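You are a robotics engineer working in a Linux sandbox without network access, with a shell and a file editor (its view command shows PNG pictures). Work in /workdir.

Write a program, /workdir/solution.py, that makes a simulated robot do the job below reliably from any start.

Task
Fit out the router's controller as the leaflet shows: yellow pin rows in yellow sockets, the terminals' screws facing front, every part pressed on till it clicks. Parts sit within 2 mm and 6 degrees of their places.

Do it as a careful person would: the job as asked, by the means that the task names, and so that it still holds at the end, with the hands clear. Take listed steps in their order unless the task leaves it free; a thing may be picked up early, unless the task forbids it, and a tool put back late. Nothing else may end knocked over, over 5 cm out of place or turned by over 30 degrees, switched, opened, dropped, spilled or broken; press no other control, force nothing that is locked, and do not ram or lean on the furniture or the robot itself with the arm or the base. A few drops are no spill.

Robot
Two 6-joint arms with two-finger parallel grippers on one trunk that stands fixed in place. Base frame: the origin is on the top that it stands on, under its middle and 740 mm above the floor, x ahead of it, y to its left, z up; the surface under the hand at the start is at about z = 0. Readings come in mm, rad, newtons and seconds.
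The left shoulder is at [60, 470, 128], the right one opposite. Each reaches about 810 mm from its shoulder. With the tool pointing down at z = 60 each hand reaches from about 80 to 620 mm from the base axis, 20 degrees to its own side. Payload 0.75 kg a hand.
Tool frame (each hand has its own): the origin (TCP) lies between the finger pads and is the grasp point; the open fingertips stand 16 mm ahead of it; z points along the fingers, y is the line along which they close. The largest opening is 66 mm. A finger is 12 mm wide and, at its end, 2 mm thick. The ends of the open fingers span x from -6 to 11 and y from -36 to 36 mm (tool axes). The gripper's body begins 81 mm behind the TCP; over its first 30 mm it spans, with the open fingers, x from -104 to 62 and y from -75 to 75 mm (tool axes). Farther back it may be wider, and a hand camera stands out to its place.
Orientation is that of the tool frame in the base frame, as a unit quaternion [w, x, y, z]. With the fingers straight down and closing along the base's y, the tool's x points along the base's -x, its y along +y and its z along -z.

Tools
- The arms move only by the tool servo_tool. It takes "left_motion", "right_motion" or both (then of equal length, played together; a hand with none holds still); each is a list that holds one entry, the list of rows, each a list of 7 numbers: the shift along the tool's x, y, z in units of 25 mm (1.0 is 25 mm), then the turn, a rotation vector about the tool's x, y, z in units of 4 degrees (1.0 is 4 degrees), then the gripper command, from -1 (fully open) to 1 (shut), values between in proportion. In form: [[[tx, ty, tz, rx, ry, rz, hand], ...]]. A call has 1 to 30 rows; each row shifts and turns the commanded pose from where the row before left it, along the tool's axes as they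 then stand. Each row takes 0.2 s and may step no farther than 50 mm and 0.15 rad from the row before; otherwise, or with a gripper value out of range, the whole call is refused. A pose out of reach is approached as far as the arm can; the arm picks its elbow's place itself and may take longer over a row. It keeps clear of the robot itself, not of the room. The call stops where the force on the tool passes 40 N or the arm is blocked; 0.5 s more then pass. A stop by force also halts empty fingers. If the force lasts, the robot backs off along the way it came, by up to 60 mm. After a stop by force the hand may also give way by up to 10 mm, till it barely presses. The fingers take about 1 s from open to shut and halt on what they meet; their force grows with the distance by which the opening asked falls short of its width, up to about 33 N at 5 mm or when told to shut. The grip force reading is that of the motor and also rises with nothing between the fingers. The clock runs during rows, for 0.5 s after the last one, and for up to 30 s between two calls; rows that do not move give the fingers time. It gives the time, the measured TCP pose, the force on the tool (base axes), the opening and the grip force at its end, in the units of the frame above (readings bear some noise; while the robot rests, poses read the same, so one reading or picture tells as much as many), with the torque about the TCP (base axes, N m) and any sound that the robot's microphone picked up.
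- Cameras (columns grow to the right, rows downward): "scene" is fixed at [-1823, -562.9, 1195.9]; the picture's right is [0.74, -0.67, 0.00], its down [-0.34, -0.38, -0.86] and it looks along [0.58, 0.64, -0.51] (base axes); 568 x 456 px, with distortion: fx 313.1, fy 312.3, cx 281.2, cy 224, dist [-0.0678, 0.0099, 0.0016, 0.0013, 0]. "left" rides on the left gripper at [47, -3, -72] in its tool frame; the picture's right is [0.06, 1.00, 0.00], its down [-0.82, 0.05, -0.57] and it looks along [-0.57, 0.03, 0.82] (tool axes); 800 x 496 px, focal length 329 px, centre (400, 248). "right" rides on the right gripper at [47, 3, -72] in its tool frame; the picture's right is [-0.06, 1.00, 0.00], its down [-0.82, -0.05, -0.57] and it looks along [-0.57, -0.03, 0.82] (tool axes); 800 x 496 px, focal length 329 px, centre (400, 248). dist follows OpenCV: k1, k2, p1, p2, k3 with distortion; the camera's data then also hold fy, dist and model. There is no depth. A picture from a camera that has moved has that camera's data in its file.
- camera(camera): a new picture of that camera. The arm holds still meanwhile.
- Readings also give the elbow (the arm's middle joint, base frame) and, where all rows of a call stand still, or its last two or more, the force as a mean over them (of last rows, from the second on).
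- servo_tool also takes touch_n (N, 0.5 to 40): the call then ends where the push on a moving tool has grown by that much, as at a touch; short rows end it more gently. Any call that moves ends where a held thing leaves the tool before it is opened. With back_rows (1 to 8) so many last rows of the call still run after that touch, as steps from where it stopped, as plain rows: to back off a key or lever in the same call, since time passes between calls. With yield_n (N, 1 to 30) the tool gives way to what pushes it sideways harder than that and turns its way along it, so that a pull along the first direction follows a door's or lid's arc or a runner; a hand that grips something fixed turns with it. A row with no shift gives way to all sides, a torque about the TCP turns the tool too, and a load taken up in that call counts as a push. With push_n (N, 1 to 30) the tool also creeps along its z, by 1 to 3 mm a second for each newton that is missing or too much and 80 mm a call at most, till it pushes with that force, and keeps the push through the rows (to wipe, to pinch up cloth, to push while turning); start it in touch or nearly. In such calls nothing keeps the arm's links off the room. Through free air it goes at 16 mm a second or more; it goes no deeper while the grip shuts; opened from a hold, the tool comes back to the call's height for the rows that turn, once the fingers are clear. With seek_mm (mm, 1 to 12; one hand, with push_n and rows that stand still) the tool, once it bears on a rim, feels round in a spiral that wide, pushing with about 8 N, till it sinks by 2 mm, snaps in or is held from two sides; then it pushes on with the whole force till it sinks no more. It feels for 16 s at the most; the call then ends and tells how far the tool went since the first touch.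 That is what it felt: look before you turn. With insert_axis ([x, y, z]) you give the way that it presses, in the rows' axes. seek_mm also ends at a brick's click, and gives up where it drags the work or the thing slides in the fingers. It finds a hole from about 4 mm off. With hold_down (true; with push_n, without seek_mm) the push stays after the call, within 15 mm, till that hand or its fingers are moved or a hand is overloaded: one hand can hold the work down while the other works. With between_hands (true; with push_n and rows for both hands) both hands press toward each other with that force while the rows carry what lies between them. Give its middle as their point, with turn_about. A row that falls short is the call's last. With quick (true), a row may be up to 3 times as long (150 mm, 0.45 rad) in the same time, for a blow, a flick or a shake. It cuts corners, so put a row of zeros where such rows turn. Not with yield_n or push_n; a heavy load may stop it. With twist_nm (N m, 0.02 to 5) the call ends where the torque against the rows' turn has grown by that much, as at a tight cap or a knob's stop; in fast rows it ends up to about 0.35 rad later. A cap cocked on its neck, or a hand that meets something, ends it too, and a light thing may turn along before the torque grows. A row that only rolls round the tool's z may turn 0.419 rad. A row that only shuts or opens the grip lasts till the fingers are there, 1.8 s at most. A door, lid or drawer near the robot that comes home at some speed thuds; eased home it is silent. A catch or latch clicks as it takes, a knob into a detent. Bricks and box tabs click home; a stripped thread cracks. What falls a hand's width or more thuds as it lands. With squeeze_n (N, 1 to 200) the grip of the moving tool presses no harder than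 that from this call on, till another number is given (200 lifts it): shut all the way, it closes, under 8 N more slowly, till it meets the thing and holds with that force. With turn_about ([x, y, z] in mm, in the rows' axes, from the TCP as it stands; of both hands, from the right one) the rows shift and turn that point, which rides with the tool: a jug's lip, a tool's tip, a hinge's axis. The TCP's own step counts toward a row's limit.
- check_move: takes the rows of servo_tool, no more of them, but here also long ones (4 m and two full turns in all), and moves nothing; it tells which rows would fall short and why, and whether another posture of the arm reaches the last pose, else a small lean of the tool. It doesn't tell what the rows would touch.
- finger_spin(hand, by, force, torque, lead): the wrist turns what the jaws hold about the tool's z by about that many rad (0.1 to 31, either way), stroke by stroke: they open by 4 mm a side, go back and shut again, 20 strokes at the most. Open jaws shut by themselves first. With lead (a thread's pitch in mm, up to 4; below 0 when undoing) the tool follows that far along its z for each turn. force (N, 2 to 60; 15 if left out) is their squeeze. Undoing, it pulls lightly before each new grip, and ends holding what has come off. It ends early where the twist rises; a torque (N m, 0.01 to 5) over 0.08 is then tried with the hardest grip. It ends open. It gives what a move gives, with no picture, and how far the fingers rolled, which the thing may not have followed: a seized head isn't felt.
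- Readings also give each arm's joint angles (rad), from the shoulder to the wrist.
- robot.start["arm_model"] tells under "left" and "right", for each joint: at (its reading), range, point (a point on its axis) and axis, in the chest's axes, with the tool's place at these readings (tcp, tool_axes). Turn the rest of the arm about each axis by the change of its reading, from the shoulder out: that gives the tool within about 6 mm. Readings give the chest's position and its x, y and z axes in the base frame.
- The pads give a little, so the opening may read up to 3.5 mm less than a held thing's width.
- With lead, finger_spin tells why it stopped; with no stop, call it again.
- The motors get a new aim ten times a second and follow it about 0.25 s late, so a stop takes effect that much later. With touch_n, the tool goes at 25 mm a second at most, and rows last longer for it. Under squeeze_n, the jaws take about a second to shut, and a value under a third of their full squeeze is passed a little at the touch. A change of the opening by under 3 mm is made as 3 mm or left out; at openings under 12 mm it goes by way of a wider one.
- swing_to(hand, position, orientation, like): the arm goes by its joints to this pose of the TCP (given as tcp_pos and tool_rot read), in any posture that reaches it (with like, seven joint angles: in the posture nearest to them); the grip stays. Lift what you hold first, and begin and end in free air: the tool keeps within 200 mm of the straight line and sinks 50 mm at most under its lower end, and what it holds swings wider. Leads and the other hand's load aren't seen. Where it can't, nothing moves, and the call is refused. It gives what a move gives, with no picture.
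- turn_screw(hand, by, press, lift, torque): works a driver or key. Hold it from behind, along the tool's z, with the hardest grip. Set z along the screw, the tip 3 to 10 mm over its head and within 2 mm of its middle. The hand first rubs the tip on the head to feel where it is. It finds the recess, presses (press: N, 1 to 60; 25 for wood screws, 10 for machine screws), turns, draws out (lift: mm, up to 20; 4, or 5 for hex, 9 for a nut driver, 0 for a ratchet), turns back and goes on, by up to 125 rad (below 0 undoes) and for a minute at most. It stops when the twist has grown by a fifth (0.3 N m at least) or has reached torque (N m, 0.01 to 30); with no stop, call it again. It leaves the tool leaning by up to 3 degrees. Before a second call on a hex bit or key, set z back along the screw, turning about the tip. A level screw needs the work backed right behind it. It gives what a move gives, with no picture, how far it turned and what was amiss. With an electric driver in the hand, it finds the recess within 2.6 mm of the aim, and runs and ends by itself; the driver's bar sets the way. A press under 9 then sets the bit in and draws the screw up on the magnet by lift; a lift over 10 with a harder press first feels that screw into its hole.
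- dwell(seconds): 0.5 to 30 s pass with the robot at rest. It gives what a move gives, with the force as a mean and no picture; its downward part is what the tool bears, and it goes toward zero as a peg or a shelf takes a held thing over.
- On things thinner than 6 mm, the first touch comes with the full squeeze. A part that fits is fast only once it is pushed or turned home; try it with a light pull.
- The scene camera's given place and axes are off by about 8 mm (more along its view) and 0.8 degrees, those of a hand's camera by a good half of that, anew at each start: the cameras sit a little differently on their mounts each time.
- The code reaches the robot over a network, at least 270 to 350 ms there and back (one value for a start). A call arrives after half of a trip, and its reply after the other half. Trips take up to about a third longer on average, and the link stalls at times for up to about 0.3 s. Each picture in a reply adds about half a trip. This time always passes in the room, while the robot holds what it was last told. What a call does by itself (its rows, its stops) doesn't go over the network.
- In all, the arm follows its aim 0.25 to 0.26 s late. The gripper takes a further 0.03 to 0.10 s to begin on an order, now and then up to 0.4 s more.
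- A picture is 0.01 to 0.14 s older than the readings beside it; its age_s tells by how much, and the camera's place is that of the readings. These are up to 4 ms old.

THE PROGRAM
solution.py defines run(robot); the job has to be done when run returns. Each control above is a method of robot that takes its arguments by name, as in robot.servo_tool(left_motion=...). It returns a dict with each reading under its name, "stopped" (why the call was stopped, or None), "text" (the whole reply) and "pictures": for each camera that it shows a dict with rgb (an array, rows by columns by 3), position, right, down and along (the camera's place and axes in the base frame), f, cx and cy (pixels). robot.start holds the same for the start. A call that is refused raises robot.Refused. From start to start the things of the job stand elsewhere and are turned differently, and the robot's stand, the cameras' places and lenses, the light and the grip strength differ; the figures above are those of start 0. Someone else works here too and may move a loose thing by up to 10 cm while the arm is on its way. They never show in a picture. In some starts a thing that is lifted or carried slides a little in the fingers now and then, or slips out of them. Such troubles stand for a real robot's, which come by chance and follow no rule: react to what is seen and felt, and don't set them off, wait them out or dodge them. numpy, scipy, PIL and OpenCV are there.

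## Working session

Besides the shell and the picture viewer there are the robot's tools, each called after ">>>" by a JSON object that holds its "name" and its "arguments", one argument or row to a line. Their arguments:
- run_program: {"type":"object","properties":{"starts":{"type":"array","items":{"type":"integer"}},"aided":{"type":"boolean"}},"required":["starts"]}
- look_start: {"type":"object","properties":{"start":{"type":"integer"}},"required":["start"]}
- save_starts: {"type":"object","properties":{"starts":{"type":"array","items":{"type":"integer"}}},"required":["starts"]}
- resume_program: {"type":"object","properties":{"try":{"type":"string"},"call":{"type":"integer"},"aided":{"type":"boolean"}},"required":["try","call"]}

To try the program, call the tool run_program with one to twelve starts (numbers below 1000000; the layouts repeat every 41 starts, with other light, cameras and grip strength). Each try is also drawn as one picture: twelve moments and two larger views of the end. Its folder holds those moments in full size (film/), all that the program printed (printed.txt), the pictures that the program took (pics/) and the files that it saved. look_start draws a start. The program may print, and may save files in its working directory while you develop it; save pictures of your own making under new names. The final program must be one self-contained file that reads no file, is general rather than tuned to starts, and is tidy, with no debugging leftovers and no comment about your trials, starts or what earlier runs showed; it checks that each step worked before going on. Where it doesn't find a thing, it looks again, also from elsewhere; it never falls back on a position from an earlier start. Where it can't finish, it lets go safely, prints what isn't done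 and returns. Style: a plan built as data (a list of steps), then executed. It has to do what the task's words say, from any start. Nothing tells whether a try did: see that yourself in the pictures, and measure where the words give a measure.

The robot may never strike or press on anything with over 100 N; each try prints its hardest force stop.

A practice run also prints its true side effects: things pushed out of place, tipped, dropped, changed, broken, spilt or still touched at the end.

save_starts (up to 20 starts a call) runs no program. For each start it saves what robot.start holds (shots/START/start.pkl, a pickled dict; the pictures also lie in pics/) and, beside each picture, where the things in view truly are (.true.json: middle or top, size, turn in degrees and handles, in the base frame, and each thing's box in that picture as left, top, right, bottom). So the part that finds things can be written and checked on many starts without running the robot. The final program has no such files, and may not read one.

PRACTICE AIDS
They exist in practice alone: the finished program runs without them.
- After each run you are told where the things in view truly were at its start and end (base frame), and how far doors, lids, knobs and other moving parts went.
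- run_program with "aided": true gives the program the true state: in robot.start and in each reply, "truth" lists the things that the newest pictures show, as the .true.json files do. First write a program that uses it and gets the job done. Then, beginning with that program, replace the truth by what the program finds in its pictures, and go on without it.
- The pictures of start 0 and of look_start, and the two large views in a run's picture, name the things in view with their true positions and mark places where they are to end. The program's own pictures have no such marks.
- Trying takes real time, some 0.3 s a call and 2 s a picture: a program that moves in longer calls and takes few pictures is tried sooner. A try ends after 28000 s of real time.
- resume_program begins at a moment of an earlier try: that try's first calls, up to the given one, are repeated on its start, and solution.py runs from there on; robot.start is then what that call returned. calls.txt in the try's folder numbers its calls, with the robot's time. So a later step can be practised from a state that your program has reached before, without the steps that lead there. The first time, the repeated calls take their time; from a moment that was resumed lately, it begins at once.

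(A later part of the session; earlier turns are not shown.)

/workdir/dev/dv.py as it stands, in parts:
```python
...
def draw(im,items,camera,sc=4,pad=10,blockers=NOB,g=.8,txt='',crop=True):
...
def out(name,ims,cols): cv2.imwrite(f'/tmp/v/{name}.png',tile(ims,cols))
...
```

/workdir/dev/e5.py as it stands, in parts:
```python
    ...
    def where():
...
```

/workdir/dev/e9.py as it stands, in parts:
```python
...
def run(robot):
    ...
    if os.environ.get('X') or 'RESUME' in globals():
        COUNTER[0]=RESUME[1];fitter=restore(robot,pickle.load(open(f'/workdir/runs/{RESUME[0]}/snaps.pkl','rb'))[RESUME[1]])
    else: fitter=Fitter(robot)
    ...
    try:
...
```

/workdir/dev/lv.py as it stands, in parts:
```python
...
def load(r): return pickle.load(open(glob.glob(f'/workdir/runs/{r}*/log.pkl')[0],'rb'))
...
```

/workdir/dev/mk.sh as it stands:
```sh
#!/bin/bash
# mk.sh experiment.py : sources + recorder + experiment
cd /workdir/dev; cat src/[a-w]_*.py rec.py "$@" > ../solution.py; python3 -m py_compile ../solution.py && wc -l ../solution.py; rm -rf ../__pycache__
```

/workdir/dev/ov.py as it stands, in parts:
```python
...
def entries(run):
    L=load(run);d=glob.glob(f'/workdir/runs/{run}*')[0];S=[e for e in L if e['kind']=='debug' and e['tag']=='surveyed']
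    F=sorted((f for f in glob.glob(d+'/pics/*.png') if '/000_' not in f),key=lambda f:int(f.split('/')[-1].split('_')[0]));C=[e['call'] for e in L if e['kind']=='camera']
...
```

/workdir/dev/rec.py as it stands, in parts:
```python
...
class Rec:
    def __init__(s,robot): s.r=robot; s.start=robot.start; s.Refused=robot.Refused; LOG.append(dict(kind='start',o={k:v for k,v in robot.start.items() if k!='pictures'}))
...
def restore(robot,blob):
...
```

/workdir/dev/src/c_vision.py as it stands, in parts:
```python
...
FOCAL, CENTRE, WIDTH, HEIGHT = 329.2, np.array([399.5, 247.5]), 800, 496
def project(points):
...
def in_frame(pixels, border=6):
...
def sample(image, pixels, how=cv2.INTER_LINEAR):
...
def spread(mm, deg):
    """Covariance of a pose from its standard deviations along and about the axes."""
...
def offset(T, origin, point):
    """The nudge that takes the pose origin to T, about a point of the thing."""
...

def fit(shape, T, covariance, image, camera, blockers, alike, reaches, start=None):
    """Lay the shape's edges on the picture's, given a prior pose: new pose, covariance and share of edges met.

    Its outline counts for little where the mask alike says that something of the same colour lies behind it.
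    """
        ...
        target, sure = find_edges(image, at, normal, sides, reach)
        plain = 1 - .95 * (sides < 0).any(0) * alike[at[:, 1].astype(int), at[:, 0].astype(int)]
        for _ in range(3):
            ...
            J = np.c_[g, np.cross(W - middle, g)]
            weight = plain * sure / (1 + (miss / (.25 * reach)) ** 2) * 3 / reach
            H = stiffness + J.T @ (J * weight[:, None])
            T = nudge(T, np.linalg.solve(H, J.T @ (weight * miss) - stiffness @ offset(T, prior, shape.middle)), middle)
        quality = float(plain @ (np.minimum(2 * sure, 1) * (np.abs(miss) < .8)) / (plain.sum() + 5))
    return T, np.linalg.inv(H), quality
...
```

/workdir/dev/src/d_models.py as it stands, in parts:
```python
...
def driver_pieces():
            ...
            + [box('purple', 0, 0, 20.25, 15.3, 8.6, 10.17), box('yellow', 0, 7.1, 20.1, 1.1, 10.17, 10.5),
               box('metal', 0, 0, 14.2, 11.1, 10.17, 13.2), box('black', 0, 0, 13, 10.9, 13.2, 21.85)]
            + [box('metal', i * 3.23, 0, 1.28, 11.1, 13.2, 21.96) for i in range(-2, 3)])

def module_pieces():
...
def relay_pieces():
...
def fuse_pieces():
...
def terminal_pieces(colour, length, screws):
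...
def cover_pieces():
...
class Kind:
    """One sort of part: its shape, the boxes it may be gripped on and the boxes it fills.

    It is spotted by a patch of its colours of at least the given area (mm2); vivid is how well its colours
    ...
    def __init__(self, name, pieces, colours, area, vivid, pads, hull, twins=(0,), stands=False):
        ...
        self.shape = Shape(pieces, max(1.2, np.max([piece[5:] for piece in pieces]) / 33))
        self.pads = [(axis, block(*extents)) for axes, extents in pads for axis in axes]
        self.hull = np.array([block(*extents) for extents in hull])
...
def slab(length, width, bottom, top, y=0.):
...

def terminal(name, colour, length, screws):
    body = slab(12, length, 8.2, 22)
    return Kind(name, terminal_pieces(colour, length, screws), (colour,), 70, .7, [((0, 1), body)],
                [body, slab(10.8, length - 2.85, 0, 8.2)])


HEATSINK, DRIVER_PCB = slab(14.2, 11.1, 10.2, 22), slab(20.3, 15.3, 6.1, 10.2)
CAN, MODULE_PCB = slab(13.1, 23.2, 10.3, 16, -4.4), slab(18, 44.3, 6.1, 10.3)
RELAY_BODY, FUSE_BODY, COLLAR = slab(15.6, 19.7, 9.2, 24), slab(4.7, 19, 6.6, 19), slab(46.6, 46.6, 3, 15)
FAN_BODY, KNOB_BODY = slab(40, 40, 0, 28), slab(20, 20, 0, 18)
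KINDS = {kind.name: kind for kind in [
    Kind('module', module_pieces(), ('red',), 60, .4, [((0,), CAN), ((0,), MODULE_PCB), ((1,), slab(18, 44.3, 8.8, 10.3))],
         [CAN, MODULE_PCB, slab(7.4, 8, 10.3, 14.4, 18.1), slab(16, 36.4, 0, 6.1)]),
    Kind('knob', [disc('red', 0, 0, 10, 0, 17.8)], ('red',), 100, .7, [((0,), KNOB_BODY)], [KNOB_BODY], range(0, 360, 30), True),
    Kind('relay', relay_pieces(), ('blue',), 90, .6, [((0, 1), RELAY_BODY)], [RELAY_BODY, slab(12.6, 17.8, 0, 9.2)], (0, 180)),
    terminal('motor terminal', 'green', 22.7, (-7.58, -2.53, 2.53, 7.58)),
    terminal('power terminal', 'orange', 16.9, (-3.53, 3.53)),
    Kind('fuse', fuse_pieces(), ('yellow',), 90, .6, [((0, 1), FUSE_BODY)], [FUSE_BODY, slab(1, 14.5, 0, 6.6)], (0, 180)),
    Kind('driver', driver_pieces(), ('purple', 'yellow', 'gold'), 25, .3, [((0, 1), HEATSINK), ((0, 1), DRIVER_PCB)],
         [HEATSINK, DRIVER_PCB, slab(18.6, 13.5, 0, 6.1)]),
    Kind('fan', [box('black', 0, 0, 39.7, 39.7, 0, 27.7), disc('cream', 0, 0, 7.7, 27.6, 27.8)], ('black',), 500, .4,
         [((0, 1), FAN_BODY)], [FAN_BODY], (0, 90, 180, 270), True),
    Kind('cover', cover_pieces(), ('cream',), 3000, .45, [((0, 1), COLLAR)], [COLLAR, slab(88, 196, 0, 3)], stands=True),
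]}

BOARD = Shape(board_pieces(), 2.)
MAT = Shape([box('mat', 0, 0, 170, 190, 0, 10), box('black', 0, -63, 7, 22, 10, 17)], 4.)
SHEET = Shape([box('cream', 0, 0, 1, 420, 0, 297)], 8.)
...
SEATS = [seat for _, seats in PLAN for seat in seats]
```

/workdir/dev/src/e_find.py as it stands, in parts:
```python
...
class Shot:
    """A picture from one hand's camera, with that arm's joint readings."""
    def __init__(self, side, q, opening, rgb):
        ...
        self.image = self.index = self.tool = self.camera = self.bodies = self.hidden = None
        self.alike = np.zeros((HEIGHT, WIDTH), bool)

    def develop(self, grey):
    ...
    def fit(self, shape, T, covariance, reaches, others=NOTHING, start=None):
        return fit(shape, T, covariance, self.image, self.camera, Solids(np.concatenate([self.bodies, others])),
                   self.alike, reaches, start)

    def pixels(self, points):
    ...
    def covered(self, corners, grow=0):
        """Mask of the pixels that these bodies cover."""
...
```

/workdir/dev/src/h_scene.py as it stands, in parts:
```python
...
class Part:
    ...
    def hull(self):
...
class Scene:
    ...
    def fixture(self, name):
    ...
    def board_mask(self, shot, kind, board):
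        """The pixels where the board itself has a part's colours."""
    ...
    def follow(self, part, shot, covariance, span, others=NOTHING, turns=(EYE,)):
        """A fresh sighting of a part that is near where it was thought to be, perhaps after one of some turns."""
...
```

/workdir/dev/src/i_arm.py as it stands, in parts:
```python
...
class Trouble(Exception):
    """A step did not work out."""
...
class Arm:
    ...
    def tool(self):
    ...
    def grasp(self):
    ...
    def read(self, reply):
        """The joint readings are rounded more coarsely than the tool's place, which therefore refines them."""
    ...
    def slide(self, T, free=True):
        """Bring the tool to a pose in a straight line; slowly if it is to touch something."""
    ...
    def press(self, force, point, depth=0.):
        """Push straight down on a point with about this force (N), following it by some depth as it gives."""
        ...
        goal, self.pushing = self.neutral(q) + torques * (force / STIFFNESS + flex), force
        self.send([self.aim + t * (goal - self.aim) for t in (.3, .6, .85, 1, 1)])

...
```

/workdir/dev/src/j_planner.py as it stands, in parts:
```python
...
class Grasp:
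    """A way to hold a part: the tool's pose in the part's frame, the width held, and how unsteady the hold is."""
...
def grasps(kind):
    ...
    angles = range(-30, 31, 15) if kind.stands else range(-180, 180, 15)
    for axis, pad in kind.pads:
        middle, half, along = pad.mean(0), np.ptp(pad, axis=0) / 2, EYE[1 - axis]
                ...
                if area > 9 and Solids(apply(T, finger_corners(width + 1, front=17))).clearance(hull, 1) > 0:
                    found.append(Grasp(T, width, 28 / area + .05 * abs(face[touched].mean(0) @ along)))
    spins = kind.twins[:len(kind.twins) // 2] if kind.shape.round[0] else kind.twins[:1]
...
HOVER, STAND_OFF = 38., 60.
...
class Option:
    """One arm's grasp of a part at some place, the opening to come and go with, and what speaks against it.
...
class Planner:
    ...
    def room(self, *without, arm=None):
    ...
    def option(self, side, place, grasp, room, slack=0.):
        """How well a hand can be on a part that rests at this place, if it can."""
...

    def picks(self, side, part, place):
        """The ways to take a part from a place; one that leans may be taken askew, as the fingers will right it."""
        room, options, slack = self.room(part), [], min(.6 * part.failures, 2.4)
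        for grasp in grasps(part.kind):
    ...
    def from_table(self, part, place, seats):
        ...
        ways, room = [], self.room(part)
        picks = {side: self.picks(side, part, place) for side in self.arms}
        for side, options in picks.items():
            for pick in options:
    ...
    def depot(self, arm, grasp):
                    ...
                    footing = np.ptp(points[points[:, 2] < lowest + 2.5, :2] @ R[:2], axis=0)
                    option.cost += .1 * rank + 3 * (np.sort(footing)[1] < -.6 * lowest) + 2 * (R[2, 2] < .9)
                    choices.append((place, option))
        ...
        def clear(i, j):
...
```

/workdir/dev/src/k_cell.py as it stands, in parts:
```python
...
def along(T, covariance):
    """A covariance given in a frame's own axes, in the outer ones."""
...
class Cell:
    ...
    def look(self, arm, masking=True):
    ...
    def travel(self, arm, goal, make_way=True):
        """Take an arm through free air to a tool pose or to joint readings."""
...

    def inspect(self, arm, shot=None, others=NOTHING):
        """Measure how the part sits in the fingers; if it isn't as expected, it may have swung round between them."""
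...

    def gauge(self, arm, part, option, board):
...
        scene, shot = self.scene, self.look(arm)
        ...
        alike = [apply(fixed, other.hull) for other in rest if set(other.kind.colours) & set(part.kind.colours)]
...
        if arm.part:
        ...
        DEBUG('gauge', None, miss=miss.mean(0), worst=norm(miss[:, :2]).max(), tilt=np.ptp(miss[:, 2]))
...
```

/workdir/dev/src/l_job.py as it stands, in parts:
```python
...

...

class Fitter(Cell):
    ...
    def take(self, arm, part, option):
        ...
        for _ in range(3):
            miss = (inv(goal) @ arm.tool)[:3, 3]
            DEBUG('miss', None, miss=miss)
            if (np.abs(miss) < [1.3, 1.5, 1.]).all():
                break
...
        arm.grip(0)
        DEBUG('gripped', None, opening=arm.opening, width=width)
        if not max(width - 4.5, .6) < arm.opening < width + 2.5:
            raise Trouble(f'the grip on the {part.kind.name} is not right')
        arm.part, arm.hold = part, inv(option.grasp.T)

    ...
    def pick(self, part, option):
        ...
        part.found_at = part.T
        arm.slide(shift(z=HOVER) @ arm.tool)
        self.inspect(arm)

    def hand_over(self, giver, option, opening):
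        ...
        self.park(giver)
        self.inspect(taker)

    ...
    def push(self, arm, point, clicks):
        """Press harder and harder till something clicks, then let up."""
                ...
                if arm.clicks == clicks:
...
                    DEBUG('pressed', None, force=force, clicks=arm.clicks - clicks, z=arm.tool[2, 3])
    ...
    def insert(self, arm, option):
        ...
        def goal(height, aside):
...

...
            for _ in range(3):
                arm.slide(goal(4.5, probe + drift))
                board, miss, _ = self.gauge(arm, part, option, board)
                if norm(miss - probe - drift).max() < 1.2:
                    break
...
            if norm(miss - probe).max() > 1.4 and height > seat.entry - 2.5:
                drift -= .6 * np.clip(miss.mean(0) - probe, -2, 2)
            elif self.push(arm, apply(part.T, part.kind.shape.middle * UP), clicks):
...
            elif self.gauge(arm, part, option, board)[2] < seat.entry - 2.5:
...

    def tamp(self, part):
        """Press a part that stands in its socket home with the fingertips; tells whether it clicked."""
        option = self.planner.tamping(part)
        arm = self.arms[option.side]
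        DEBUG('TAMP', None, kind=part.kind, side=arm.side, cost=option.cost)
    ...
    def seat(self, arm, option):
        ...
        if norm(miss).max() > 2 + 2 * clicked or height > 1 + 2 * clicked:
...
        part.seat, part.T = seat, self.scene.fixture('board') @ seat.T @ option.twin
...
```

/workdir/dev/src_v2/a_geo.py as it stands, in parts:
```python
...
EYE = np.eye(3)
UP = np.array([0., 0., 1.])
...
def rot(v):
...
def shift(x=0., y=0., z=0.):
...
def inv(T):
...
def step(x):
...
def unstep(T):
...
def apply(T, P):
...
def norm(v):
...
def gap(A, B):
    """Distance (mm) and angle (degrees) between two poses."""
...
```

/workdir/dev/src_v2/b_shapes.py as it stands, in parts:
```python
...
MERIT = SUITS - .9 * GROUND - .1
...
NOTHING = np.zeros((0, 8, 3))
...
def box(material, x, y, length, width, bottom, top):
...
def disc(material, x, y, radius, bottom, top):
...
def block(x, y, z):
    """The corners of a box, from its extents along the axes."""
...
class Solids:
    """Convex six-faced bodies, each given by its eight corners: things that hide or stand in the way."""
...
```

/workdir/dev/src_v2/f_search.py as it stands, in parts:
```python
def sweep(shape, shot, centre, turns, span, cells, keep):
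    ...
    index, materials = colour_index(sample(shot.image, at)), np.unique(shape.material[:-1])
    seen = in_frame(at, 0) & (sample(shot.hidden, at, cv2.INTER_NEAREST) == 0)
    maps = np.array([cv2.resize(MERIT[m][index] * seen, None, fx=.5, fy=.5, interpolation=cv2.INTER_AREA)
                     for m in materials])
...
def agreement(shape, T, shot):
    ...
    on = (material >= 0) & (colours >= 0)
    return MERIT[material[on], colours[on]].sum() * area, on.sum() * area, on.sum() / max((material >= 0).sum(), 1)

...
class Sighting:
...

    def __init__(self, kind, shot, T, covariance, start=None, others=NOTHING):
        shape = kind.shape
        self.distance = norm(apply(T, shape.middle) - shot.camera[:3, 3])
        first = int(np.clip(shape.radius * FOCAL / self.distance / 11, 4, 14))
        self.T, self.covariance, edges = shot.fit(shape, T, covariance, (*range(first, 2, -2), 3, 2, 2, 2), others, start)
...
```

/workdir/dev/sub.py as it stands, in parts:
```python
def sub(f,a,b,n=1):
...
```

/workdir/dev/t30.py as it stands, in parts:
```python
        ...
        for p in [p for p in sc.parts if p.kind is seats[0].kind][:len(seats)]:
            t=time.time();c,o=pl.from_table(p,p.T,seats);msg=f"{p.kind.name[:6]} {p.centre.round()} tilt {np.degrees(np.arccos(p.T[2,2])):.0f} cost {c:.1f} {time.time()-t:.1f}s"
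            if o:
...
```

```bash
cd /workdir/dev; python3 - <<'E'
from sub import *
sub('d_models','''               box('metal', 0, 0, 14.2, 11.1, 10.17, 13.2), box('black', 0, 0, 13, 10.9, 13.2, 21.85)]
            + [box('metal', i * 3.23, 0, 1.28, 11.1, 13.2, 21.96) for i in range(-2, 3)])''','''               box('metal', 0, 0, 14.2, 11.1, 10.17, 13.2), box('black', 0, 0, 13, 10.9, 13.2, 13.3)]
            + [box('metal', i * 3.23, 0, 1.28, 11.1, 13.2, 21.96) for i in range(-2, 3)]
            + [box('black', i * 3.21, 0, 1.34, 10.9, 13.2, 21.85) for i in range(-2, 3)])''')
sub('f_search','''    seen = in_frame(at, 0) & (sample(shot.hidden, at, cv2.INTER_NEAREST) == 0)
    maps''','''    seen = in_frame(at, 0) * (1 - sample(shot.hidden, at, cv2.INTER_NEAREST)) * sample(shot.plain, at)
    maps''')
sub('f_search','''    return MERIT[material[on], colours[on]].sum() * area, on.sum() * area, on.sum() / max((material >= 0).sum(), 1)''',
'''    weights = area * shot.plain[pixels[on, 1], pixels[on, 0]]
    return MERIT[material[on], colours[on]] @ weights, weights.sum(), on.sum() / max((material >= 0).sum(), 1)''')
sub('e_find','''        self.alike = np.zeros((HEIGHT, WIDTH), bool)
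''','''        self.plain = np.ones((HEIGHT, WIDTH), np.float32)
''')
sub('e_find','self.alike, reaches','self.plain, reaches')
sub('c_vision','blockers, alike, reaches','blockers, plain, reaches')
sub('c_vision','''Its outline counts for little where the mask alike says that something of the same colour lies behind it.''','''Its outline counts by the weights in plain, which are low where something of the same colour lies behind it.''')
sub('c_vision','''plain = 1 - .95 * (sides < 0).any(0) * alike[at[:, 1].astype(int), at[:, 0].astype(int)]''','''worth = np.where((sides < 0).any(0), plain[at[:, 1].astype(int), at[:, 0].astype(int)], 1)''')
sub('c_vision','weight = plain * sure','weight = worth * sure')
sub('c_vision','float(plain @ (np.minimum(2 * sure, 1) * (np.abs(miss) < .8)) / (plain.sum() + 5))','float(worth @ (np.minimum(2 * sure, 1) * (np.abs(miss) < .8)) / (worth.sum() + 5))')
sub('k_cell','''        shot.alike = scene.board_mask(shot, part.kind, board) | shot.covered(np.concatenate([NOTHING] + alike), 3)''',
'''        shot.plain[scene.board_mask(shot, part.kind, board) | shot.covered(np.concatenate([NOTHING] + alike), 3)] = .08''')
between('k_cell','    def inspect(','    def gauge(','''    def inspect(self, arm, shot=None, others=NOTHING, fresh=False):
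        """Measure how a freshly taken part sits in the fingers; later, change that only if it has clearly slid or swung."""
        part, shot = arm.part, shot or self.look(arm)
        part.T, points = shot.tool @ arm.hold, part.kind.hull.reshape(-1, 3)
        firm = along(shot.tool, spread([.6, .4, .6], [1, 1.5, 1]) if fresh else spread(.03, .1))
        seen = Sighting(part.kind, shot, part.T, firm, None, others, 4)
        loose = along(shot.tool, spread([1, .4, 1], [1, 5, 1])) + spread([0, 0, 2], 0)
        slid = self.scene.follow(part, shot, loose, 5, others)
        if slid.trust < .4:
            swings = [rot(np.radians(a) * shot.tool[:3, 1]) for a in range(-90, 91, 6)]
            swung = self.scene.follow(part, shot, loose, 14, others, swings)
            slid = swung if swung.trust > slid.trust + .15 else slid
        moved = norm(shot.pixels(apply(slid.T, points)) - shot.pixels(apply(seen.T, points))).max()
        gain = slid.score / max(seen.score, 1)
        if moved > 1.5 and slid.score > seen.score + .1 * abs(seen.score):
            seen, fresh = slid, True
        DEBUG('inspect', shot, kind=part.kind, seen=seen, before=part.T, px=moved, gain=gain)
        if seen.trust < .15:
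            raise Trouble(f'the {part.kind.name} is not in the hand as expected')
        if fresh:
            part.T, arm.hold = seen.T, inv(shot.tool) @ seen.T

''')
sub('f_search','def __init__(self, kind, shot, T, covariance, start=None, others=NOTHING):','def __init__(self, kind, shot, T, covariance, start=None, others=NOTHING, reach=14):')
sub('f_search','self.distance / 11, 4, 14))','self.distance / 11, 4, reach))')
E
cat > t63.py <<'E'
# t63.py run first last [seat y]: replay inspect/gauge
from ov import *
exec(open('rec.py').read())
run=sys.argv[1];a,b=int(sys.argv[2]),int(sys.argv[3]);L,d,S=entries(run);snaps=pickle.load(open(glob.glob(f'/workdir/runs/{run}*')[0]+'/snaps.pkl','rb'))
F=restore(None,snaps[a-1]);arm=[x for x in F.arms.values() if x.part][0];part=arm.part;sc=F.scene;board=sc.fixture('board');ims=[]
R={e['call']:e['o'] for e in L if e['kind']=='camera'};D=[e for e in L if e['kind']=='debug' and e['tag']=='inspect' and a<=e['call']<=b]
op=Option(0,0,Grasp(EYE,0),0);fresh=True;log=[]
def DEBUG(tag,shot,**k): log.append((tag,shot,k))
for e in D:
    arm.q=e['q'];arm.opening=e['opening'];arm.shoot=lambda:Shot(e['side'],e['q'],e['opening'],cv2.imread(d[e['call']])[::-1,::-1,::-1]);h0=arm.hold;log.clear();t=time.time()
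    try:
        if any(x['kind']=='debug' and x['tag']=='board' and x['call']==e['call'] for x in L):
            T=inv(board)@arm.tool@arm.hold;op.seat=min((s for s in SEATS if s.kind is part.kind),key=lambda s:gap(s.T,T)[0]);op.twin=min(part.kind.twins,key=lambda w:gap(w,T)[1])
            board,m,h=F.gauge(arm,part,op,board);T=sc.fixture('board')@inv(board)@part.T;txt=f" gauge {np.r_[m.mean(0),h].round(1)} tilt {np.degrees(np.arccos(T[2,2])):.1f} est {(apply(T,part.kind.shape.middle)-sc.fixture('board')[:3,3]).round(1)}"
        else: F.inspect(arm,fresh=fresh);txt=''
    except Trouble as x: txt=str(x)
    fresh=False;k=[x for x in log if x[0]=='inspect'][0];x=offset(arm.hold,h0,part.kind.shape.middle);tt=[(t['centre'],t['tilt']) for t in R[e['call']].get('truth',[]) if part.kind.name in t['name'] and norm(t['centre']-part.centre)<20]
    print(e['call'],f"t{k[2]['seen'].trust:.2f} px{k[2]['px']:.1f} gain{k[2]['gain']:.2f}",np.r_[x[:3],np.degrees(x[3:])].round(1) if x.any() else '',txt,str(tt).replace('.0',''),f'{time.time()-t:.1f}s')
    s=k[1];p=project(apply(inv(s.camera)@part.T,part.kind.shape.points));r=np.ptp(p,axis=0).max()/2+18;ims.append(cv2.resize(draw(s.image,[(part.kind.shape,part.T)],s.camera,156/r,crop=r,blockers=Solids(s.bodies),txt=str(e['call'])),(312,312)))
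out('o',ims[:10],5)
E
export OMP_NUM_THREADS=1; python3 t63.py 017_start3 358 374;python3 t63.py 017_start3 222 234; python3 t63.py 017_start3 304 317; python3 t63.py 017_start3 135 172
```

```text
Traceback (most recent call last):
  File "/workdir/dev/t63.py", line 17, in <module>
    fresh=False;k=[x for x in log if x[0]=='inspect'][0];x=offset(arm.hold,h0,part.kind.shape.middle);tt=[(t['centre'],t['tilt']) for t in R[e['call']].get('truth',[]) if part.kind.name in t['name'] and norm(t['centre']-part.centre)<20]
                  ~~~~~~~~~~~~~~~~~~~~~~~~~~~~~~~~~~~^^^
IndexError: list index out of range
Traceback (most recent call last):
  File "/workdir/dev/t63.py", line 17, in <module>
    fresh=False;k=[x for x in log if x[0]=='inspect'][0];x=offset(arm.hold,h0,part.kind.shape.middle);tt=[(t['centre'],t['tilt']) for t in R[e['call']].get('truth',[]) if part.kind.name in t['name'] and norm(t['centre']-part.centre)<20]
                  ~~~~~~~~~~~~~~~~~~~~~~~~~~~~~~~~~~~^^^
IndexError: list index out of range
Traceback (most recent call last):
  File "/workdir/dev/t63.py", line 17, in <module>
    fresh=False;k=[x for x in log if x[0]=='inspect'][0];x=offset(arm.hold,h0,part.kind.shape.middle);tt=[(t['centre'],t['tilt']) for t in R[e['call']].get('truth',[]) if part.kind.name in t['name'] and norm(t['centre']-part.centre)<20]
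                  ~~~~~~~~~~~~~~~~~~~~~~~~~~~~~~~~~~~^^^
IndexError: list index out of range
Traceback (most recent call last):
  File "/workdir/dev/t63.py", line 17, in <module>
    fresh=False;k=[x for x in log if x[0]=='inspect'][0];x=offset(arm.hold,h0,part.kind.shape.middle);tt=[(t['centre'],t['tilt']) for t in R[e['call']].get('truth',[]) if part.kind.name in t['name'] and norm(t['centre']-part.centre)<20]
                  ~~~~~~~~~~~~~~~~~~~~~~~~~~~~~~~~~~~^^^
IndexError: list index out of range
```

View /tmp/v/o.png

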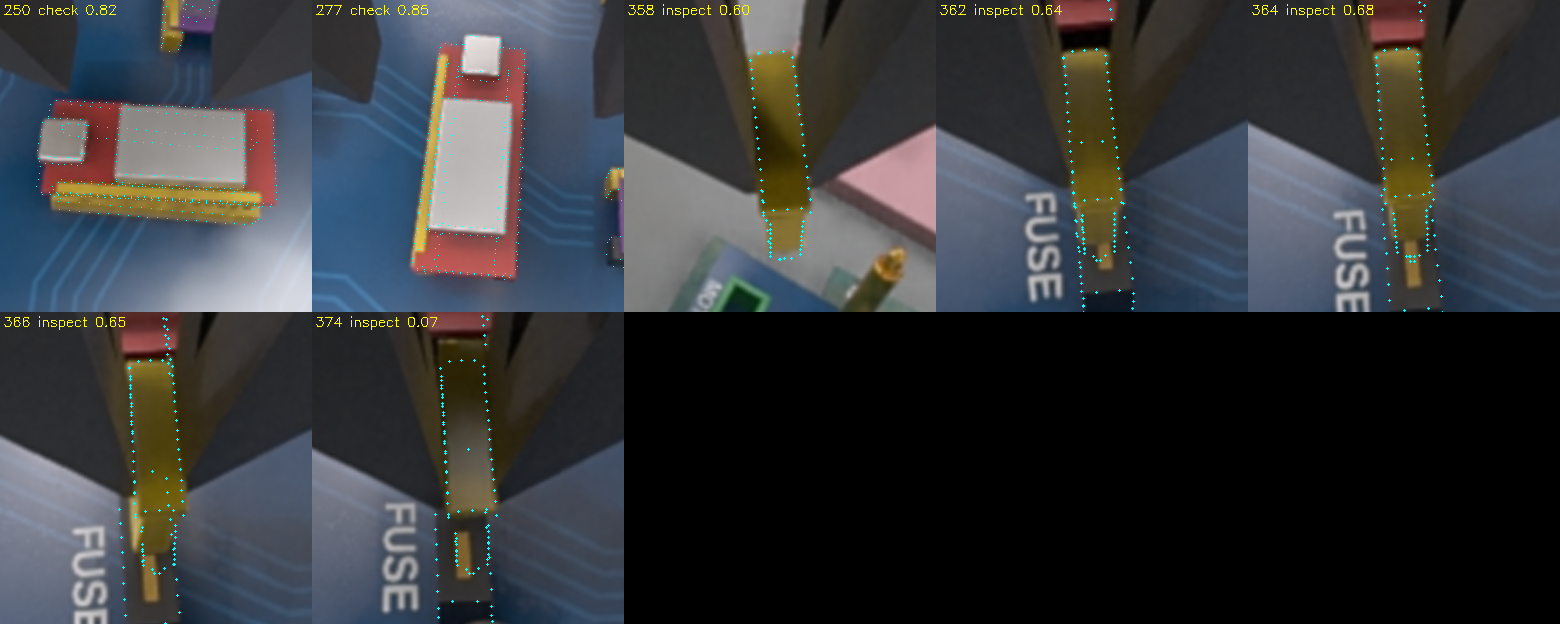

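```bash
cd /workdir/dev; sed -i 's/^for e in D:/import dv;dv.DEBUG=DEBUG\nfor e in D:/' t63.py; export OMP_NUM_THREADS=1; python3 t63.py 017_start3 358 374;python3 t63.py 017_start3 222 234; python3 t63.py 017_start3 304 317; python3 t63.py 017_start3 135 172; python3 - <<'E'
from dv import *
L=load('017_start3');print([ (t['name'],t['centre']) for e in L if e['kind']=='camera' and e['call']==364 for t in e['o']['truth']])
E
```

```text
358 t0.76 px0.3 gain0.98 [ 0.3 -0.2  0.3  0.5  0.1 -0.2]  [([211, 2, 153], 23)] 0.1s
360 t0.51 px2.0 gain1.08   gauge [-0.8  1.1 26.8] tilt 1.3 est [ -5.7 -40.1  47.8] [([261, -40, 48], 3)] 0.2s
362 t0.53 px2.5 gain1.00   gauge [-1.2  0.9 10. ] tilt 3.5 est [ -5.7 -40.6  31. ] [([261, -40, 31], 4)] 0.2s
364 t0.63 px0.6 gain0.98   gauge [-0.5  4.4  8.7] tilt 5.7 est [ -5.1 -37.5  29.6] [([262, -37, 30], 6)] 0.2s
366 t0.71 px1.6 gain1.10 [-0.4  0.1  0.2 -0.7 -0.6  0.9]  gauge [1.  6.3 6.1] tilt 8.6 est [ -3.4 -36.   27. ] [([263, -36, 27], 11)] 0.2s
372 t0.30 px12.9 gain1.47 [-1.5  0.2 -4.7  0.   0.7  0.1]  gauge [-0.7  1.1  3.9] tilt 7.6 est [ -5.  -41.   24.8] [([262, -39, 26], 29)] 0.3s
374 t0.04 px1.1 gain1.05  the fuse is not in the hand as expected [([262, -36, 29], 28)] 0.3s
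222 t0.77 px0.8 gain0.99 [-0.2 -0.  -0.3 -0.7 -0.6 -0. ]  [([345, 262, 57], 0)] 0.1s
225 t0.67 px0.7 gain1.07   gauge [-0.9  1.6 26.1] tilt 0.3 est [-5.9  9.7 46. ] [([261, 9, 46], 2)] 0.3s
227 t0.70 px0.7 gain1.06   gauge [ 0.   0.2 11.6] tilt 0.7 est [-4.9  8.2 31.5] [([262, 8, 31], 1)] 0.2s
229 t0.71 px0.8 gain1.05   gauge [-0.2 -0.5  5.9] tilt 1.2 est [-5.1  7.5 25.9] [([262, 7, 26], 0)] 0.2s
234 t0.70 px6.5 gain1.15 [-0.8 -0.  -0.6 -1.1 -3.6 -0.1]  gauge [-0.  -0.9  3.6] tilt 4.4 est [-5.1  7.7 23.6] [([262, 8, 23], 6)] 0.3s
304 t0.74 px0.6 gain1.02 [ 0.5 -0.1  1.  -0.3  0.9  0. ]  [([211, 96, 160], 26)] 0.1s
307 t0.41 px2.4 gain1.11 [ 0.2 -0.2 -0.3 -0.4 -2.1  0.3]  gauge [-0.7  1.1 27.2] tilt 0.4 est [-6.  67.  51.2] [([262, 67, 51], 3)] 0.2s
309 t0.39 px0.4 gain0.99   gauge [ 0.4  0.2 10.1] tilt 0.5 est [-4.8 66.1 34.1] [([263, 66, 34], 3)] 0.3s
311 t0.37 px0.9 gain1.03   gauge [-0.4  0.1  6.3] tilt 0.4 est [-5.5 66.1 30.3] [([262, 66, 30], 2)] 0.3s
317 t0.39 px8.4 gain1.47 [ 2.   0.3 -1.3  1.1  7.9  0.2]  gauge [-0.1  0.6  2.9] tilt 7.8 est [-5.  65.  26.8] [([262, 65, 26], 8)] 0.3s
135 t0.52 px2.1 gain0.94 [ 0.2 -0.1 -0.  -0.2  0.6  0.1]  [([221, -84, 167], 76)] 0.1s
139 t0.57 px1.2 gain1.07   gauge [-0.2 -0.6 27.7] tilt 0.7 est [33.6 45.7 50.7] [([301, 46, 50], 1)] 0.3s
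141 t0.60 px1.1 gain1.03   gauge [-0.4 -3.5  9. ] tilt 2.2 est [33.4 43.1 32. ] [([301, 43, 31], 0)] 0.3s
143 t0.68 px1.9 gain1.14 [ 0.8  0.1 -1.2  0.5 -0.9  0.3]  gauge [ 0.5 -1.1  9.2] tilt 2.7 est [34.3 45.6 32.2] [([302, 46, 30], 2)] 0.3s
145 t0.66 px0.9 gain0.99   gauge [ 0.7 -3.9 13.5] tilt 3.2 est [34.6 42.8 36.5] [([302, 43, 34], 1)] 0.3s
147 t0.66 px0.7 gain0.98   gauge [-0.8 -6.3 11.8] tilt 5.6 est [33.1 40.9 34.7] [([300, 41, 33], 1)] 0.3s
149 t0.66 px0.5 gain0.99   gauge [-1.4 -1.7 12. ] tilt 2.3 est [32.5 44.8 35. ] [([300, 45, 33], 2)] 0.3s
151 t0.66 px1.1 gain1.02   gauge [-0.6 -1.5 10. ] tilt 2.8 est [33.2 45.1 32.9] [([300, 45, 31], 3)] 0.3s
153 t0.66 px0.8 gain1.01   gauge [-0.  -5.  13.2] tilt 3.3 est [33.9 41.7 36.2] [([301, 42, 34], 2)] 0.3s
155 t0.62 px0.9 gain1.03   gauge [-0.6 -1.8 10.7] tilt 0.5 est [33.3 44.4 33.7] [([300, 45, 32], 5)] 0.3s
157 t0.67 px3.9 gain1.16 [ 0.3 -0.   0.2  0.2  4.4  0.1]  gauge [-0.1 -5.3 10.9] tilt 1.4 est [33.9 40.6 33.8] [([301, 41, 32], 4)] 0.3s
159 t0.67 px0.5 gain1.01   gauge [ 1.2 -3.5  5.5] tilt 5.0 est [35.1 41.7 28.5] [([302, 42, 27], 8)] 0.3s
161 t0.69 px0.6 gain1.01   gauge [ 1.1 -3.5  7.8] tilt 5.1 est [35.1 41.7 30.7] [([302, 42, 29], 8)] 0.3s
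163 t0.67 px1.4 gain1.00   gauge [ 1.3 -3.3  8.2] tilt 5.8 est [35.2 41.7 31.2] [([302, 42, 29], 8)] 0.3s
165 t0.68 px1.4 gain0.99   gauge [ 1.1 -3.2  8.5] tilt 5.6 est [35.1 41.8 31.4] [([302, 42, 29], 8)] 0.3s
167 t0.54 px1.7 gain1.07   gauge [ 2.  -2.4  5.8] tilt 5.3 est [35.9 42.7 28.8] [([303, 42, 27], 5)] 0.3s
172 t0.61 px1.3 gain0.99   gauge [-0.9 -3.1  1.7] tilt 5.0 est [33.  42.  24.7] [([300, 42, 24], 6)] 0.3s
[('stepper driver', [301.0, -46.0, 23.0]), ('processor module', [262.0, 9.0, 21.0]), ('relay', [262.0, 66.0, 24.0]), ('fuse', [262.0, -37.0, 30.0]), ('motor terminal', [254.0, 245.0, 21.0]), ('motor terminal', [310.0, 208.0, 21.0]), ('motor terminal', [268.0, 198.0, 21.0]), ('cover', [184.0, -283.0, 8.0]), ('fan', [364.0, -118.0, 14.0]), ('controller leaflet', [528.0, 5.0, 133.0])]
```

```bash
cd /workdir/dev; python3 - <<'E'
from sub import *
sub('k_cell','moved > 1.5 and slid.score > seen.score + .1 * abs(seen.score)','moved > 2 and slid.score > seen.score + .12 * abs(seen.score)')
sub('k_cell','''"""From one picture: the board's pose, how far the part's lower corners are beside their places, and how high."""''','''"""From one picture: the board's pose, and how far the part's lower corners are from their places on it."""''')
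sub('k_cell','return board, miss[:, :2], miss[:, 2].mean()','return board, miss')
sub('d_models',"self.pads = [(axis, block(*extents)) for axes, extents in pads for axis in axes]","self.pads = [(axis, block(*extents), cost) for extents, costs in pads for axis, cost in costs.items()]")
between('d_models','def terminal(name','BOARD = Shape','''def terminal(name, colour, length, screws):
    body = slab(12, length, 8.2, 22)
    return Kind(name, terminal_pieces(colour, length, screws), (colour,), 70, .7, [(body, EITHER)],
                [body, slab(10.8, length - 2.85, 0, 8.2)])


EITHER, ACROSS_X = {0: 0, 1: 0}, {0: 0}
HEATSINK, DRIVER_PCB = slab(14.2, 11.1, 10.2, 22), slab(20.3, 15.3, 6.1, 10.2)
CAN, MODULE_PCB = slab(13.1, 23.2, 10.3, 16, -4.4), slab(18, 44.3, 6.1, 10.3)
RELAY_BODY, FUSE_BODY, COLLAR = slab(15.6, 19.7, 9.2, 24), slab(4.7, 19, 6.6, 19), slab(46.6, 46.6, 3, 15)
FAN_BODY, KNOB_BODY = slab(40, 40, 0, 28), slab(20, 20, 0, 18)
KINDS = {kind.name: kind for kind in [
    Kind('module', module_pieces(), ('red',), 60, .4, [(CAN, ACROSS_X), (MODULE_PCB, ACROSS_X), (slab(18, 44.3, 8.8, 10.3), {1: 0})],
         [CAN, MODULE_PCB, slab(7.4, 8, 10.3, 14.4, 18.1), slab(16, 36.4, 0, 6.1)]),
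    Kind('knob', [disc('red', 0, 0, 10, 0, 17.8)], ('red',), 100, .7, [(KNOB_BODY, ACROSS_X)], [KNOB_BODY], range(0, 360, 30), True),
    Kind('relay', relay_pieces(), ('blue',), 90, .6, [(RELAY_BODY, EITHER)], [RELAY_BODY, slab(12.6, 17.8, 0, 9.2)], (0, 180)),
    terminal('motor terminal', 'green', 22.7, (-7.58, -2.53, 2.53, 7.58)),
    terminal('power terminal', 'orange', 16.9, (-3.53, 3.53)),
    Kind('fuse', fuse_pieces(), ('yellow',), 90, .6, [(FUSE_BODY, EITHER)], [FUSE_BODY, slab(1, 14.5, 0, 6.6)], (0, 180)),
    Kind('driver', driver_pieces(), ('purple', 'yellow', 'gold'), 25, .3, [(HEATSINK, {0: 1.2, 1: 0}), (DRIVER_PCB, EITHER)],
         [HEATSINK, DRIVER_PCB, slab(18.6, 13.5, 0, 6.1)]),
    Kind('fan', [box('black', 0, 0, 39.7, 39.7, 0, 27.7), disc('cream', 0, 0, 7.7, 27.6, 27.8)], ('black',), 500, .4,
         [(FAN_BODY, EITHER)], [FAN_BODY], (0, 90, 180, 270), True),
    Kind('cover', cover_pieces(), ('cream',), 3000, .45, [(COLLAR, EITHER)], [COLLAR, slab(88, 196, 0, 3)], stands=True),
]}

''')
sub('d_models','''"""One sort of part: its shape, the boxes it may be gripped on and the boxes it fills.
''','''"""One sort of part: its shape, the boxes it may be gripped on (with a cost for each axis) and the boxes it fills.
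''')
sub('i_arm','for axis, pad in kind.pads','XX') if 0 else None
f='j_planner'
s=open('src/i_arm.py').read()
import glob
print([p for p in glob.glob('src/*.py') if 'for axis, pad in kind.pads' in open(p).read()])
sub(f,'for axis, pad in kind.pads:','for axis, pad, cost in kind.pads:')
sub(f,'Grasp(T, width, 28 / area','Grasp(T, width, cost + 28 / area')
sub(f,'''    def picks(self, side, part, place):''','''    def picks(self, side, part, place, slack):''')
sub(f,'room, options, slack = self.room(part), [], min(.6 * part.failures, 2.4)','room, options = self.room(part), []')
sub(f,'''        picks = {side: self.picks(side, part, place) for side in self.arms}
''','''        for slack in (0, 1.2, 2.4):
            picks = {side: self.picks(side, part, place, slack) for side in self.arms}
            if any(picks.values()):
                break
''')
sub(f,'.1 * rank + 3 * (np.sort','.1 * rank + 12 * (np.sort')
f='l_job'
sub(f,'''PROBES = np.array([(0, 0), (0, 0), (0, 0), (1.1, 0), (-1.1, 0), (0, 1.1), (0, -1.1)])
FORCES = (14, 22, 29, 35)''','''PROBES = np.array([(0, 0), (0, 0), (0, .9), (0, -.9), (.9, 0), (-.9, 0)])
FORCES = (15, 23, 30, 35, 45)''')
sub(f,'''            miss = (inv(goal) @ arm.tool)[:3, 3]
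            DEBUG('miss', None, miss=miss)
            if (np.abs(miss) < [1.3, 1.5, 1.]).all():
                break
            arm.slide(goal, free=False)
''','''            if (np.abs(apply(inv(goal), arm.tool[:3, 3])) < [1.3, 1.5, 1.]).all():
                break
            arm.slide(goal, free=False)
        miss = unstep(inv(goal) @ arm.tool)
''')
sub(f,"opening=arm.opening, width=width)","opening=arm.opening, width=width, miss=miss[:3])")
sub(f,'part, inv(option.grasp.T)','part, inv(option.grasp.T @ step(miss * [1, 0, 1, 0, 1, 0]))')
sub(f,'''        arm.slide(shift(z=HOVER) @ arm.tool)
        self.inspect(arm)''','''        arm.slide(shift(z=HOVER) @ arm.tool)
        self.inspect(arm, fresh=True)''')
sub(f,'self.inspect(taker)','self.inspect(taker, fresh=True)')
sub(f,'arm.press(force, point, 1.5)','arm.press(force, point, 1)')
between(f,'''        self.travel(arm, goal(22, drift))''','''    def tamp(''','''        self.travel(arm, goal(22, drift))
        board = self.gauge(arm, part, option, board)[0]
        for probe in PROBES:
            arm.slide(goal(7, probe + drift))
            board = self.gauge(arm, part, option, board)[0]
            for allowed in (.7, .8, .9, 1.1, 1.4, 1.8):
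                arm.slide(goal(2.5, probe + drift))
                arm.slide(goal(-2.5, probe + drift), free=False)
                miss = self.gauge(arm, part, option, board)[1]
                if norm(miss[:, :2] - probe).max() < allowed or miss[:, 2].max() < seat.entry - 2.5 or arm.clicks > clicks:
                    break
                drift -= .5 * np.clip(miss[:, :2].mean(0) - probe, -1.5, 1.5)
            else:
                break
            if self.push(arm, apply(part.T, part.kind.shape.middle * UP), clicks):
                return board, True
            miss = self.gauge(arm, part, option, board)[1]
            if miss[:, 2].max() < seat.entry - 2.5 and norm(miss[:, :2].mean(0)) < 1.5:
                return board, False
        raise Trouble(f'the {part.kind.name} does not go in')

''')
between(f,'''        _, miss, height = self.gauge(arm, part, option, board)
        DEBUG('SEATED\'''','''        part.seat, part.T''','''        miss = self.gauge(arm, part, option, board)[1]
        aside, height = norm(miss[:, :2]).max(), miss[:, 2].max()
        DEBUG('SEATED', None, clicked=clicked, miss=aside, height=miss[:, 2].mean(), trust=part.trust)
        if aside > (4 if clicked else 1.5) or height > (6 if clicked else 1.2):
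            raise Trouble(f'the {part.kind.name} is not home')
''')
sub('i_arm','(.3, .6, .85, 1, 1)]','(.3, .6, .85, 1, 1, 1, 1)]')
E
./mk.sh e9.py
```

```text
['src/j_planner.py']
2086 ../solution.py
```

>>> {"name": "run_program", "arguments": {
  "starts": [0,3,5],
  "aided": true
}}

```text
start 0: the program ran to its end; ended at 1392 s after 616 calls; force stops 7, the hardest at 42 N; side effects: none; picture: runs/018_start0/film.png
truly, at the start (base frame, mm): stepper driver middle [301.0, 189.0, 17.0], turned 155.0 degrees; stepper driver middle [348.0, 289.0, 11.0], turned 14.0 degrees; cover middle [237.0, -287.0, 8.0], turned 105.0 degrees; fan middle [80.0, -313.0, 14.0], turned 92.0 degrees; controller leaflet middle [488.0, -112.0, 133.0], turned -101.0 degrees
truly, at the end (base frame, mm): stepper driver middle [251.0, -96.0, 23.0], turned -89.0 degrees; fuse middle [212.0, -91.0, 22.0], turned -88.0 degrees; motor terminal middle [167.0, -70.0, 22.0], turned -89.0 degrees; motor terminal middle [167.0, -26.0, 22.0], turned -90.0 degrees; power terminal middle [167.0, -116.0, 22.0], turned -89.0 degrees; cover middle [233.0, -50.0, 50.0], turned -90.0 degrees; fan middle [233.0, -50.0, 59.0], turned 91.0 degrees; speed knob middle [212.0, -124.0, 55.0], turned 50.0 degrees; stop pin middle [230.0, -608.0, 26.0], turned -90.0 degrees; heel post middle [285.0, -630.0, 31.0], turned -90.0 degrees; stop pin middle [230.0, -660.0, 26.0], turned -90.0 degrees; heel post middle [285.0, -690.0, 31.0], turned -90.0 degrees; controller leaflet middle [488.0, -112.0, 133.0], turned -101.0 degrees; stop pin middle [230.0, -712.0, 26.0], turned -90.0 degrees
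 -1.62, 32.25] worst 2.01 tilt 0.13
604 board edges 0.53 covered True moved [0.2, 0.1, -0.1, -0.1, -0.1, -0.0]
604 inspect knob trust 0.40 share 0.92 px 4.33 gain 1.0800000429153442 moved [0.0, -0.0, 0.0, 0.0, -0.0, -0.0]
604 gauge miss [-1.44, -1.25, 18.57] worst 1.98 tilt 0.16
607 board edges 0.6 covered True moved [0.1, -0.1, -0.2, 0.0, -0.1, -0.0]
607 inspect knob trust 0.42 share 0.92 px 4.03 gain 1.090000033378601 moved [0.0, -0.0, 0.0, 0.0, -0.0, -0.0]
607 gauge miss [0.17, -0.14, 9.11] worst 0.31 tilt 0.04
608 pressed force 15 clicks 0 z 75.47
609 pressed force 23 clicks 0 z 71.99
610 pressed force 30 clicks 0 z 67.95
611 pressed force 35 clicks 1 z 65.5
615 board edges 0.67 covered True moved [-0.0, -0.3, 0.0, 0.0, 0.1, 0.0]
615 check knob trust 0.74 share 1.00 moved [-0.4, 0.6, 0.2, -2.8, -0.8, 0.0]
615 gauge miss [-0.31, 0.21, 0.16] worst 0.39 tilt 1.24
615 SEATED clicked True miss 0.39 height 0.16 trust 0.7400000095367432
Fitted: speed knob.
calls 616 real 1110 cpu 142

start 3: the program ran to its end; ended at 1131 s after 489 calls; force stops 1, the hardest at 40 N; side effects: none; picture: runs/018_start3/film.png
truly, at the start (base frame, mm): stepper driver middle [435.0, 281.0, 11.0], turned 23.0 degrees; processor module middle [345.0, 264.0, 18.0], turned 5.0 degrees; relay middle [417.0, 310.0, 8.0], turned -107.0 degrees; fuse middle [318.0, 354.0, 2.0], turned 91.0 degrees; motor terminal middle [254.0, 245.0, 21.0], turned -123.0 degrees; motor terminal middle [310.0, 208.0, 21.0], turned -85.0 degrees; motor terminal middle [268.0, 198.0, 21.0], turned -89.0 degrees; cover middle [184.0, -283.0, 8.0], turned -137.0 degrees; fan middle [364.0, -118.0, 14.0], turned 148.0 degrees; speed knob middle [319.0, -379.0, 9.0], turned -51.0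 degrees; controller leaflet middle [528.0, 5.0, 133.0], turned -89.0 degrees
truly, at the end (base frame, mm): stepper driver middle [301.0, -46.0, 22.0], turned -90.0 degrees; fuse middle [262.0, -42.0, 22.0], turned 90.0 degrees; motor terminal middle [217.0, -20.0, 22.0], turned -90.0 degrees; power terminal middle [217.0, -66.0, 22.0], turned -90.0 degrees; cover middle [283.0, 0.0, 50.0], turned -90.0 degrees; fan middle [283.0, 0.0, 59.0], turned 180.0 degrees; speed knob middle [262.0, -74.0, 55.0], turned -43.0 degrees; stop pin middle [280.0, -558.0, 26.0], turned -90.0 degrees; rest button middle [225.0, -558.0, 21.0], turned -90.0 degrees; heel post middle [335.0, -580.0, 31.0], turned -90.0 degrees; stop pin middle [280.0, -610.0, 26.0], turned -90.0 degrees; rest button middle [225.0, -610.0, 21.0], turned -90.0 degrees; heel post middle [335.0, -640.0, 31.0], turned -90.0 degrees; stop pin middle [280.0, -662.0, 26.0], turned -90.0 degrees; rest button middle [225.0, -662.0, 21.0], turned -90.0 degrees
 0.0, 0.0, 0.0]
476 gauge miss [-0.47, -0.44, 33.67] worst 0.66 tilt 0.2
478 board edges 0.72 covered True moved [0.4, -0.1, -0.5, -0.2, -0.1, -0.2]
478 inspect knob trust 0.64 share 0.91 px 0.36 gain 1.0099999904632568 moved [-0.0, 0.0, 0.0, 0.0, 0.0, 0.0]
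478 gauge miss [0.38, 0.5, 18.75] worst 0.72 tilt 0.19
481 board edges 0.76 covered True moved [0.1, 0.0, 0.1, 0.1, -0.0, -0.0]
481 inspect knob trust 0.66 share 0.91 px 0.41 gain 1.0199999809265137 moved [-0.0, -0.0, -0.0, 0.0, 0.0, 0.0]
481 gauge miss [-0.07, -0.47, 9.18] worst 0.49 tilt 0.08
482 pressed force 15 clicks 0 z 76.07
483 pressed force 23 clicks 0 z 72.49
484 pressed force 30 clicks 1 z 68.32
488 board edges 0.77 covered True moved [-0.2, -0.1, -0.2, 0.0, 0.0, -0.0]
488 check knob trust 0.71 share 1.00 moved [-0.0, 0.3, -0.6, -1.1, -0.4, 0.0]
488 gauge miss [0.04, 0.11, -0.63] worst 0.13 tilt 0.49
488 SEATED clicked True miss 0.13 height -0.63 trust 0.7099999785423279
Fitted: speed knob.
calls 489 real 862 cpu 100

start 5: the program ran to its end; ended at 1415 s after 640 calls; force stops 2, the hardest at 52 N; side effects: none; picture: runs/018_start5/film.png
truly, at the start (base frame, mm): stepper driver middle [364.0, 150.0, 17.0], turned 163.0 degrees; processor module middle [430.0, -107.0, 8.0], turned -72.0 degrees; fuse middle [309.0, -278.0, 2.0], turned 39.0 degrees; motor terminal middle [301.0, 92.0, 21.0], turned -106.0 degrees; motor terminal middle [277.0, 159.0, 21.0], turned -110.0 degrees; motor terminal middle [270.0, 109.0, 21.0], turned -90.0 degrees; power terminal middle [264.0, 10.0, 8.0], turned -145.0 degrees; cover middle [276.0, -411.0, 8.0], turned -132.0 degrees; fan middle [402.0, -247.0, 14.0], turned 14.0 degrees; controller leaflet middle [600.0, -98.0, 133.0], turned -92.0 degrees
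truly, at the end (base frame, mm): motor terminal middle [267.0, -76.0, 22.0], turned -90.0 degrees; motor terminal middle [267.0, -120.0, 22.0], turned -90.0 degrees; power terminal middle [267.0, -166.0, 22.0], turned -90.0 degrees; cover middle [333.0, -100.0, 50.0], turned -90.0 degrees; fan middle [333.0, -100.0, 59.0], turned 1.0 degrees; speed knob middle [312.0, -174.0, 55.0], turned -110.0 degrees; rest button middle [275.0, -658.0, 21.0], turned -90.0 degrees; stop pin middle [330.0, -658.0, 26.0], turned -90.0 degrees; heel post middle [385.0, -680.0, 31.0], turned -90.0 degrees; rest button middle [275.0, -710.0, 21.0], turned -90.0 degrees; stop pin middle [330.0, -710.0, 26.0], turned -90.0 degrees; heel post middle [385.0, -740.0, 31.0], turned -90.0 degrees; rest button middle [275.0, -762.0, 21.0], turned -90.0 degrees; stop pin middle [330.0, -762.0, 26.0], turned -90.0 degrees
 0.0, 0.0, -0.0, 0.0]
626 gauge miss [0.16, 2.68, 18.82] worst 2.68 tilt 0.06
629 board edges 0.63 covered True moved [-0.1, 0.0, 0.2, -0.0, -0.0, -0.0]
629 inspect knob trust 0.42 share 0.91 px 1.07 gain 1.059999942779541 moved [-0.0, 0.0, -0.0, 0.0, -0.0, 0.0]
629 gauge miss [0.23, 2.31, 12.77] worst 2.34 tilt 0.2
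632 board edges 0.66 covered True moved [-0.0, -0.0, 0.1, -0.0, 0.0, -0.0]
632 inspect knob trust 0.44 share 0.91 px 1.24 gain 1.0499999523162842 moved [-0.0, -0.0, -0.0, 0.0, -0.0, 0.0]
632 gauge miss [0.37, 0.48, 11.01] worst 0.62 tilt 0.14
633 pressed force 15 clicks 0 z 76.47
634 pressed force 23 clicks 0 z 72.1
635 pressed force 30 clicks 1 z 67.76
639 board edges 0.72 covered True moved [0.2, 0.2, 0.3, 0.1, 0.0, 0.0]
639 check knob trust 0.85 share 1.00 moved [0.1, 0.8, 0.4, -3.1, 1.7, -0.0]
639 gauge miss [-0.12, 0.28, 0.39] worst 0.33 tilt 1.65
639 SEATED clicked True miss 0.33 height 0.39 trust 0.8500000238418579
Fitted: speed knob.
calls 640 real 1109 cpu 137
```

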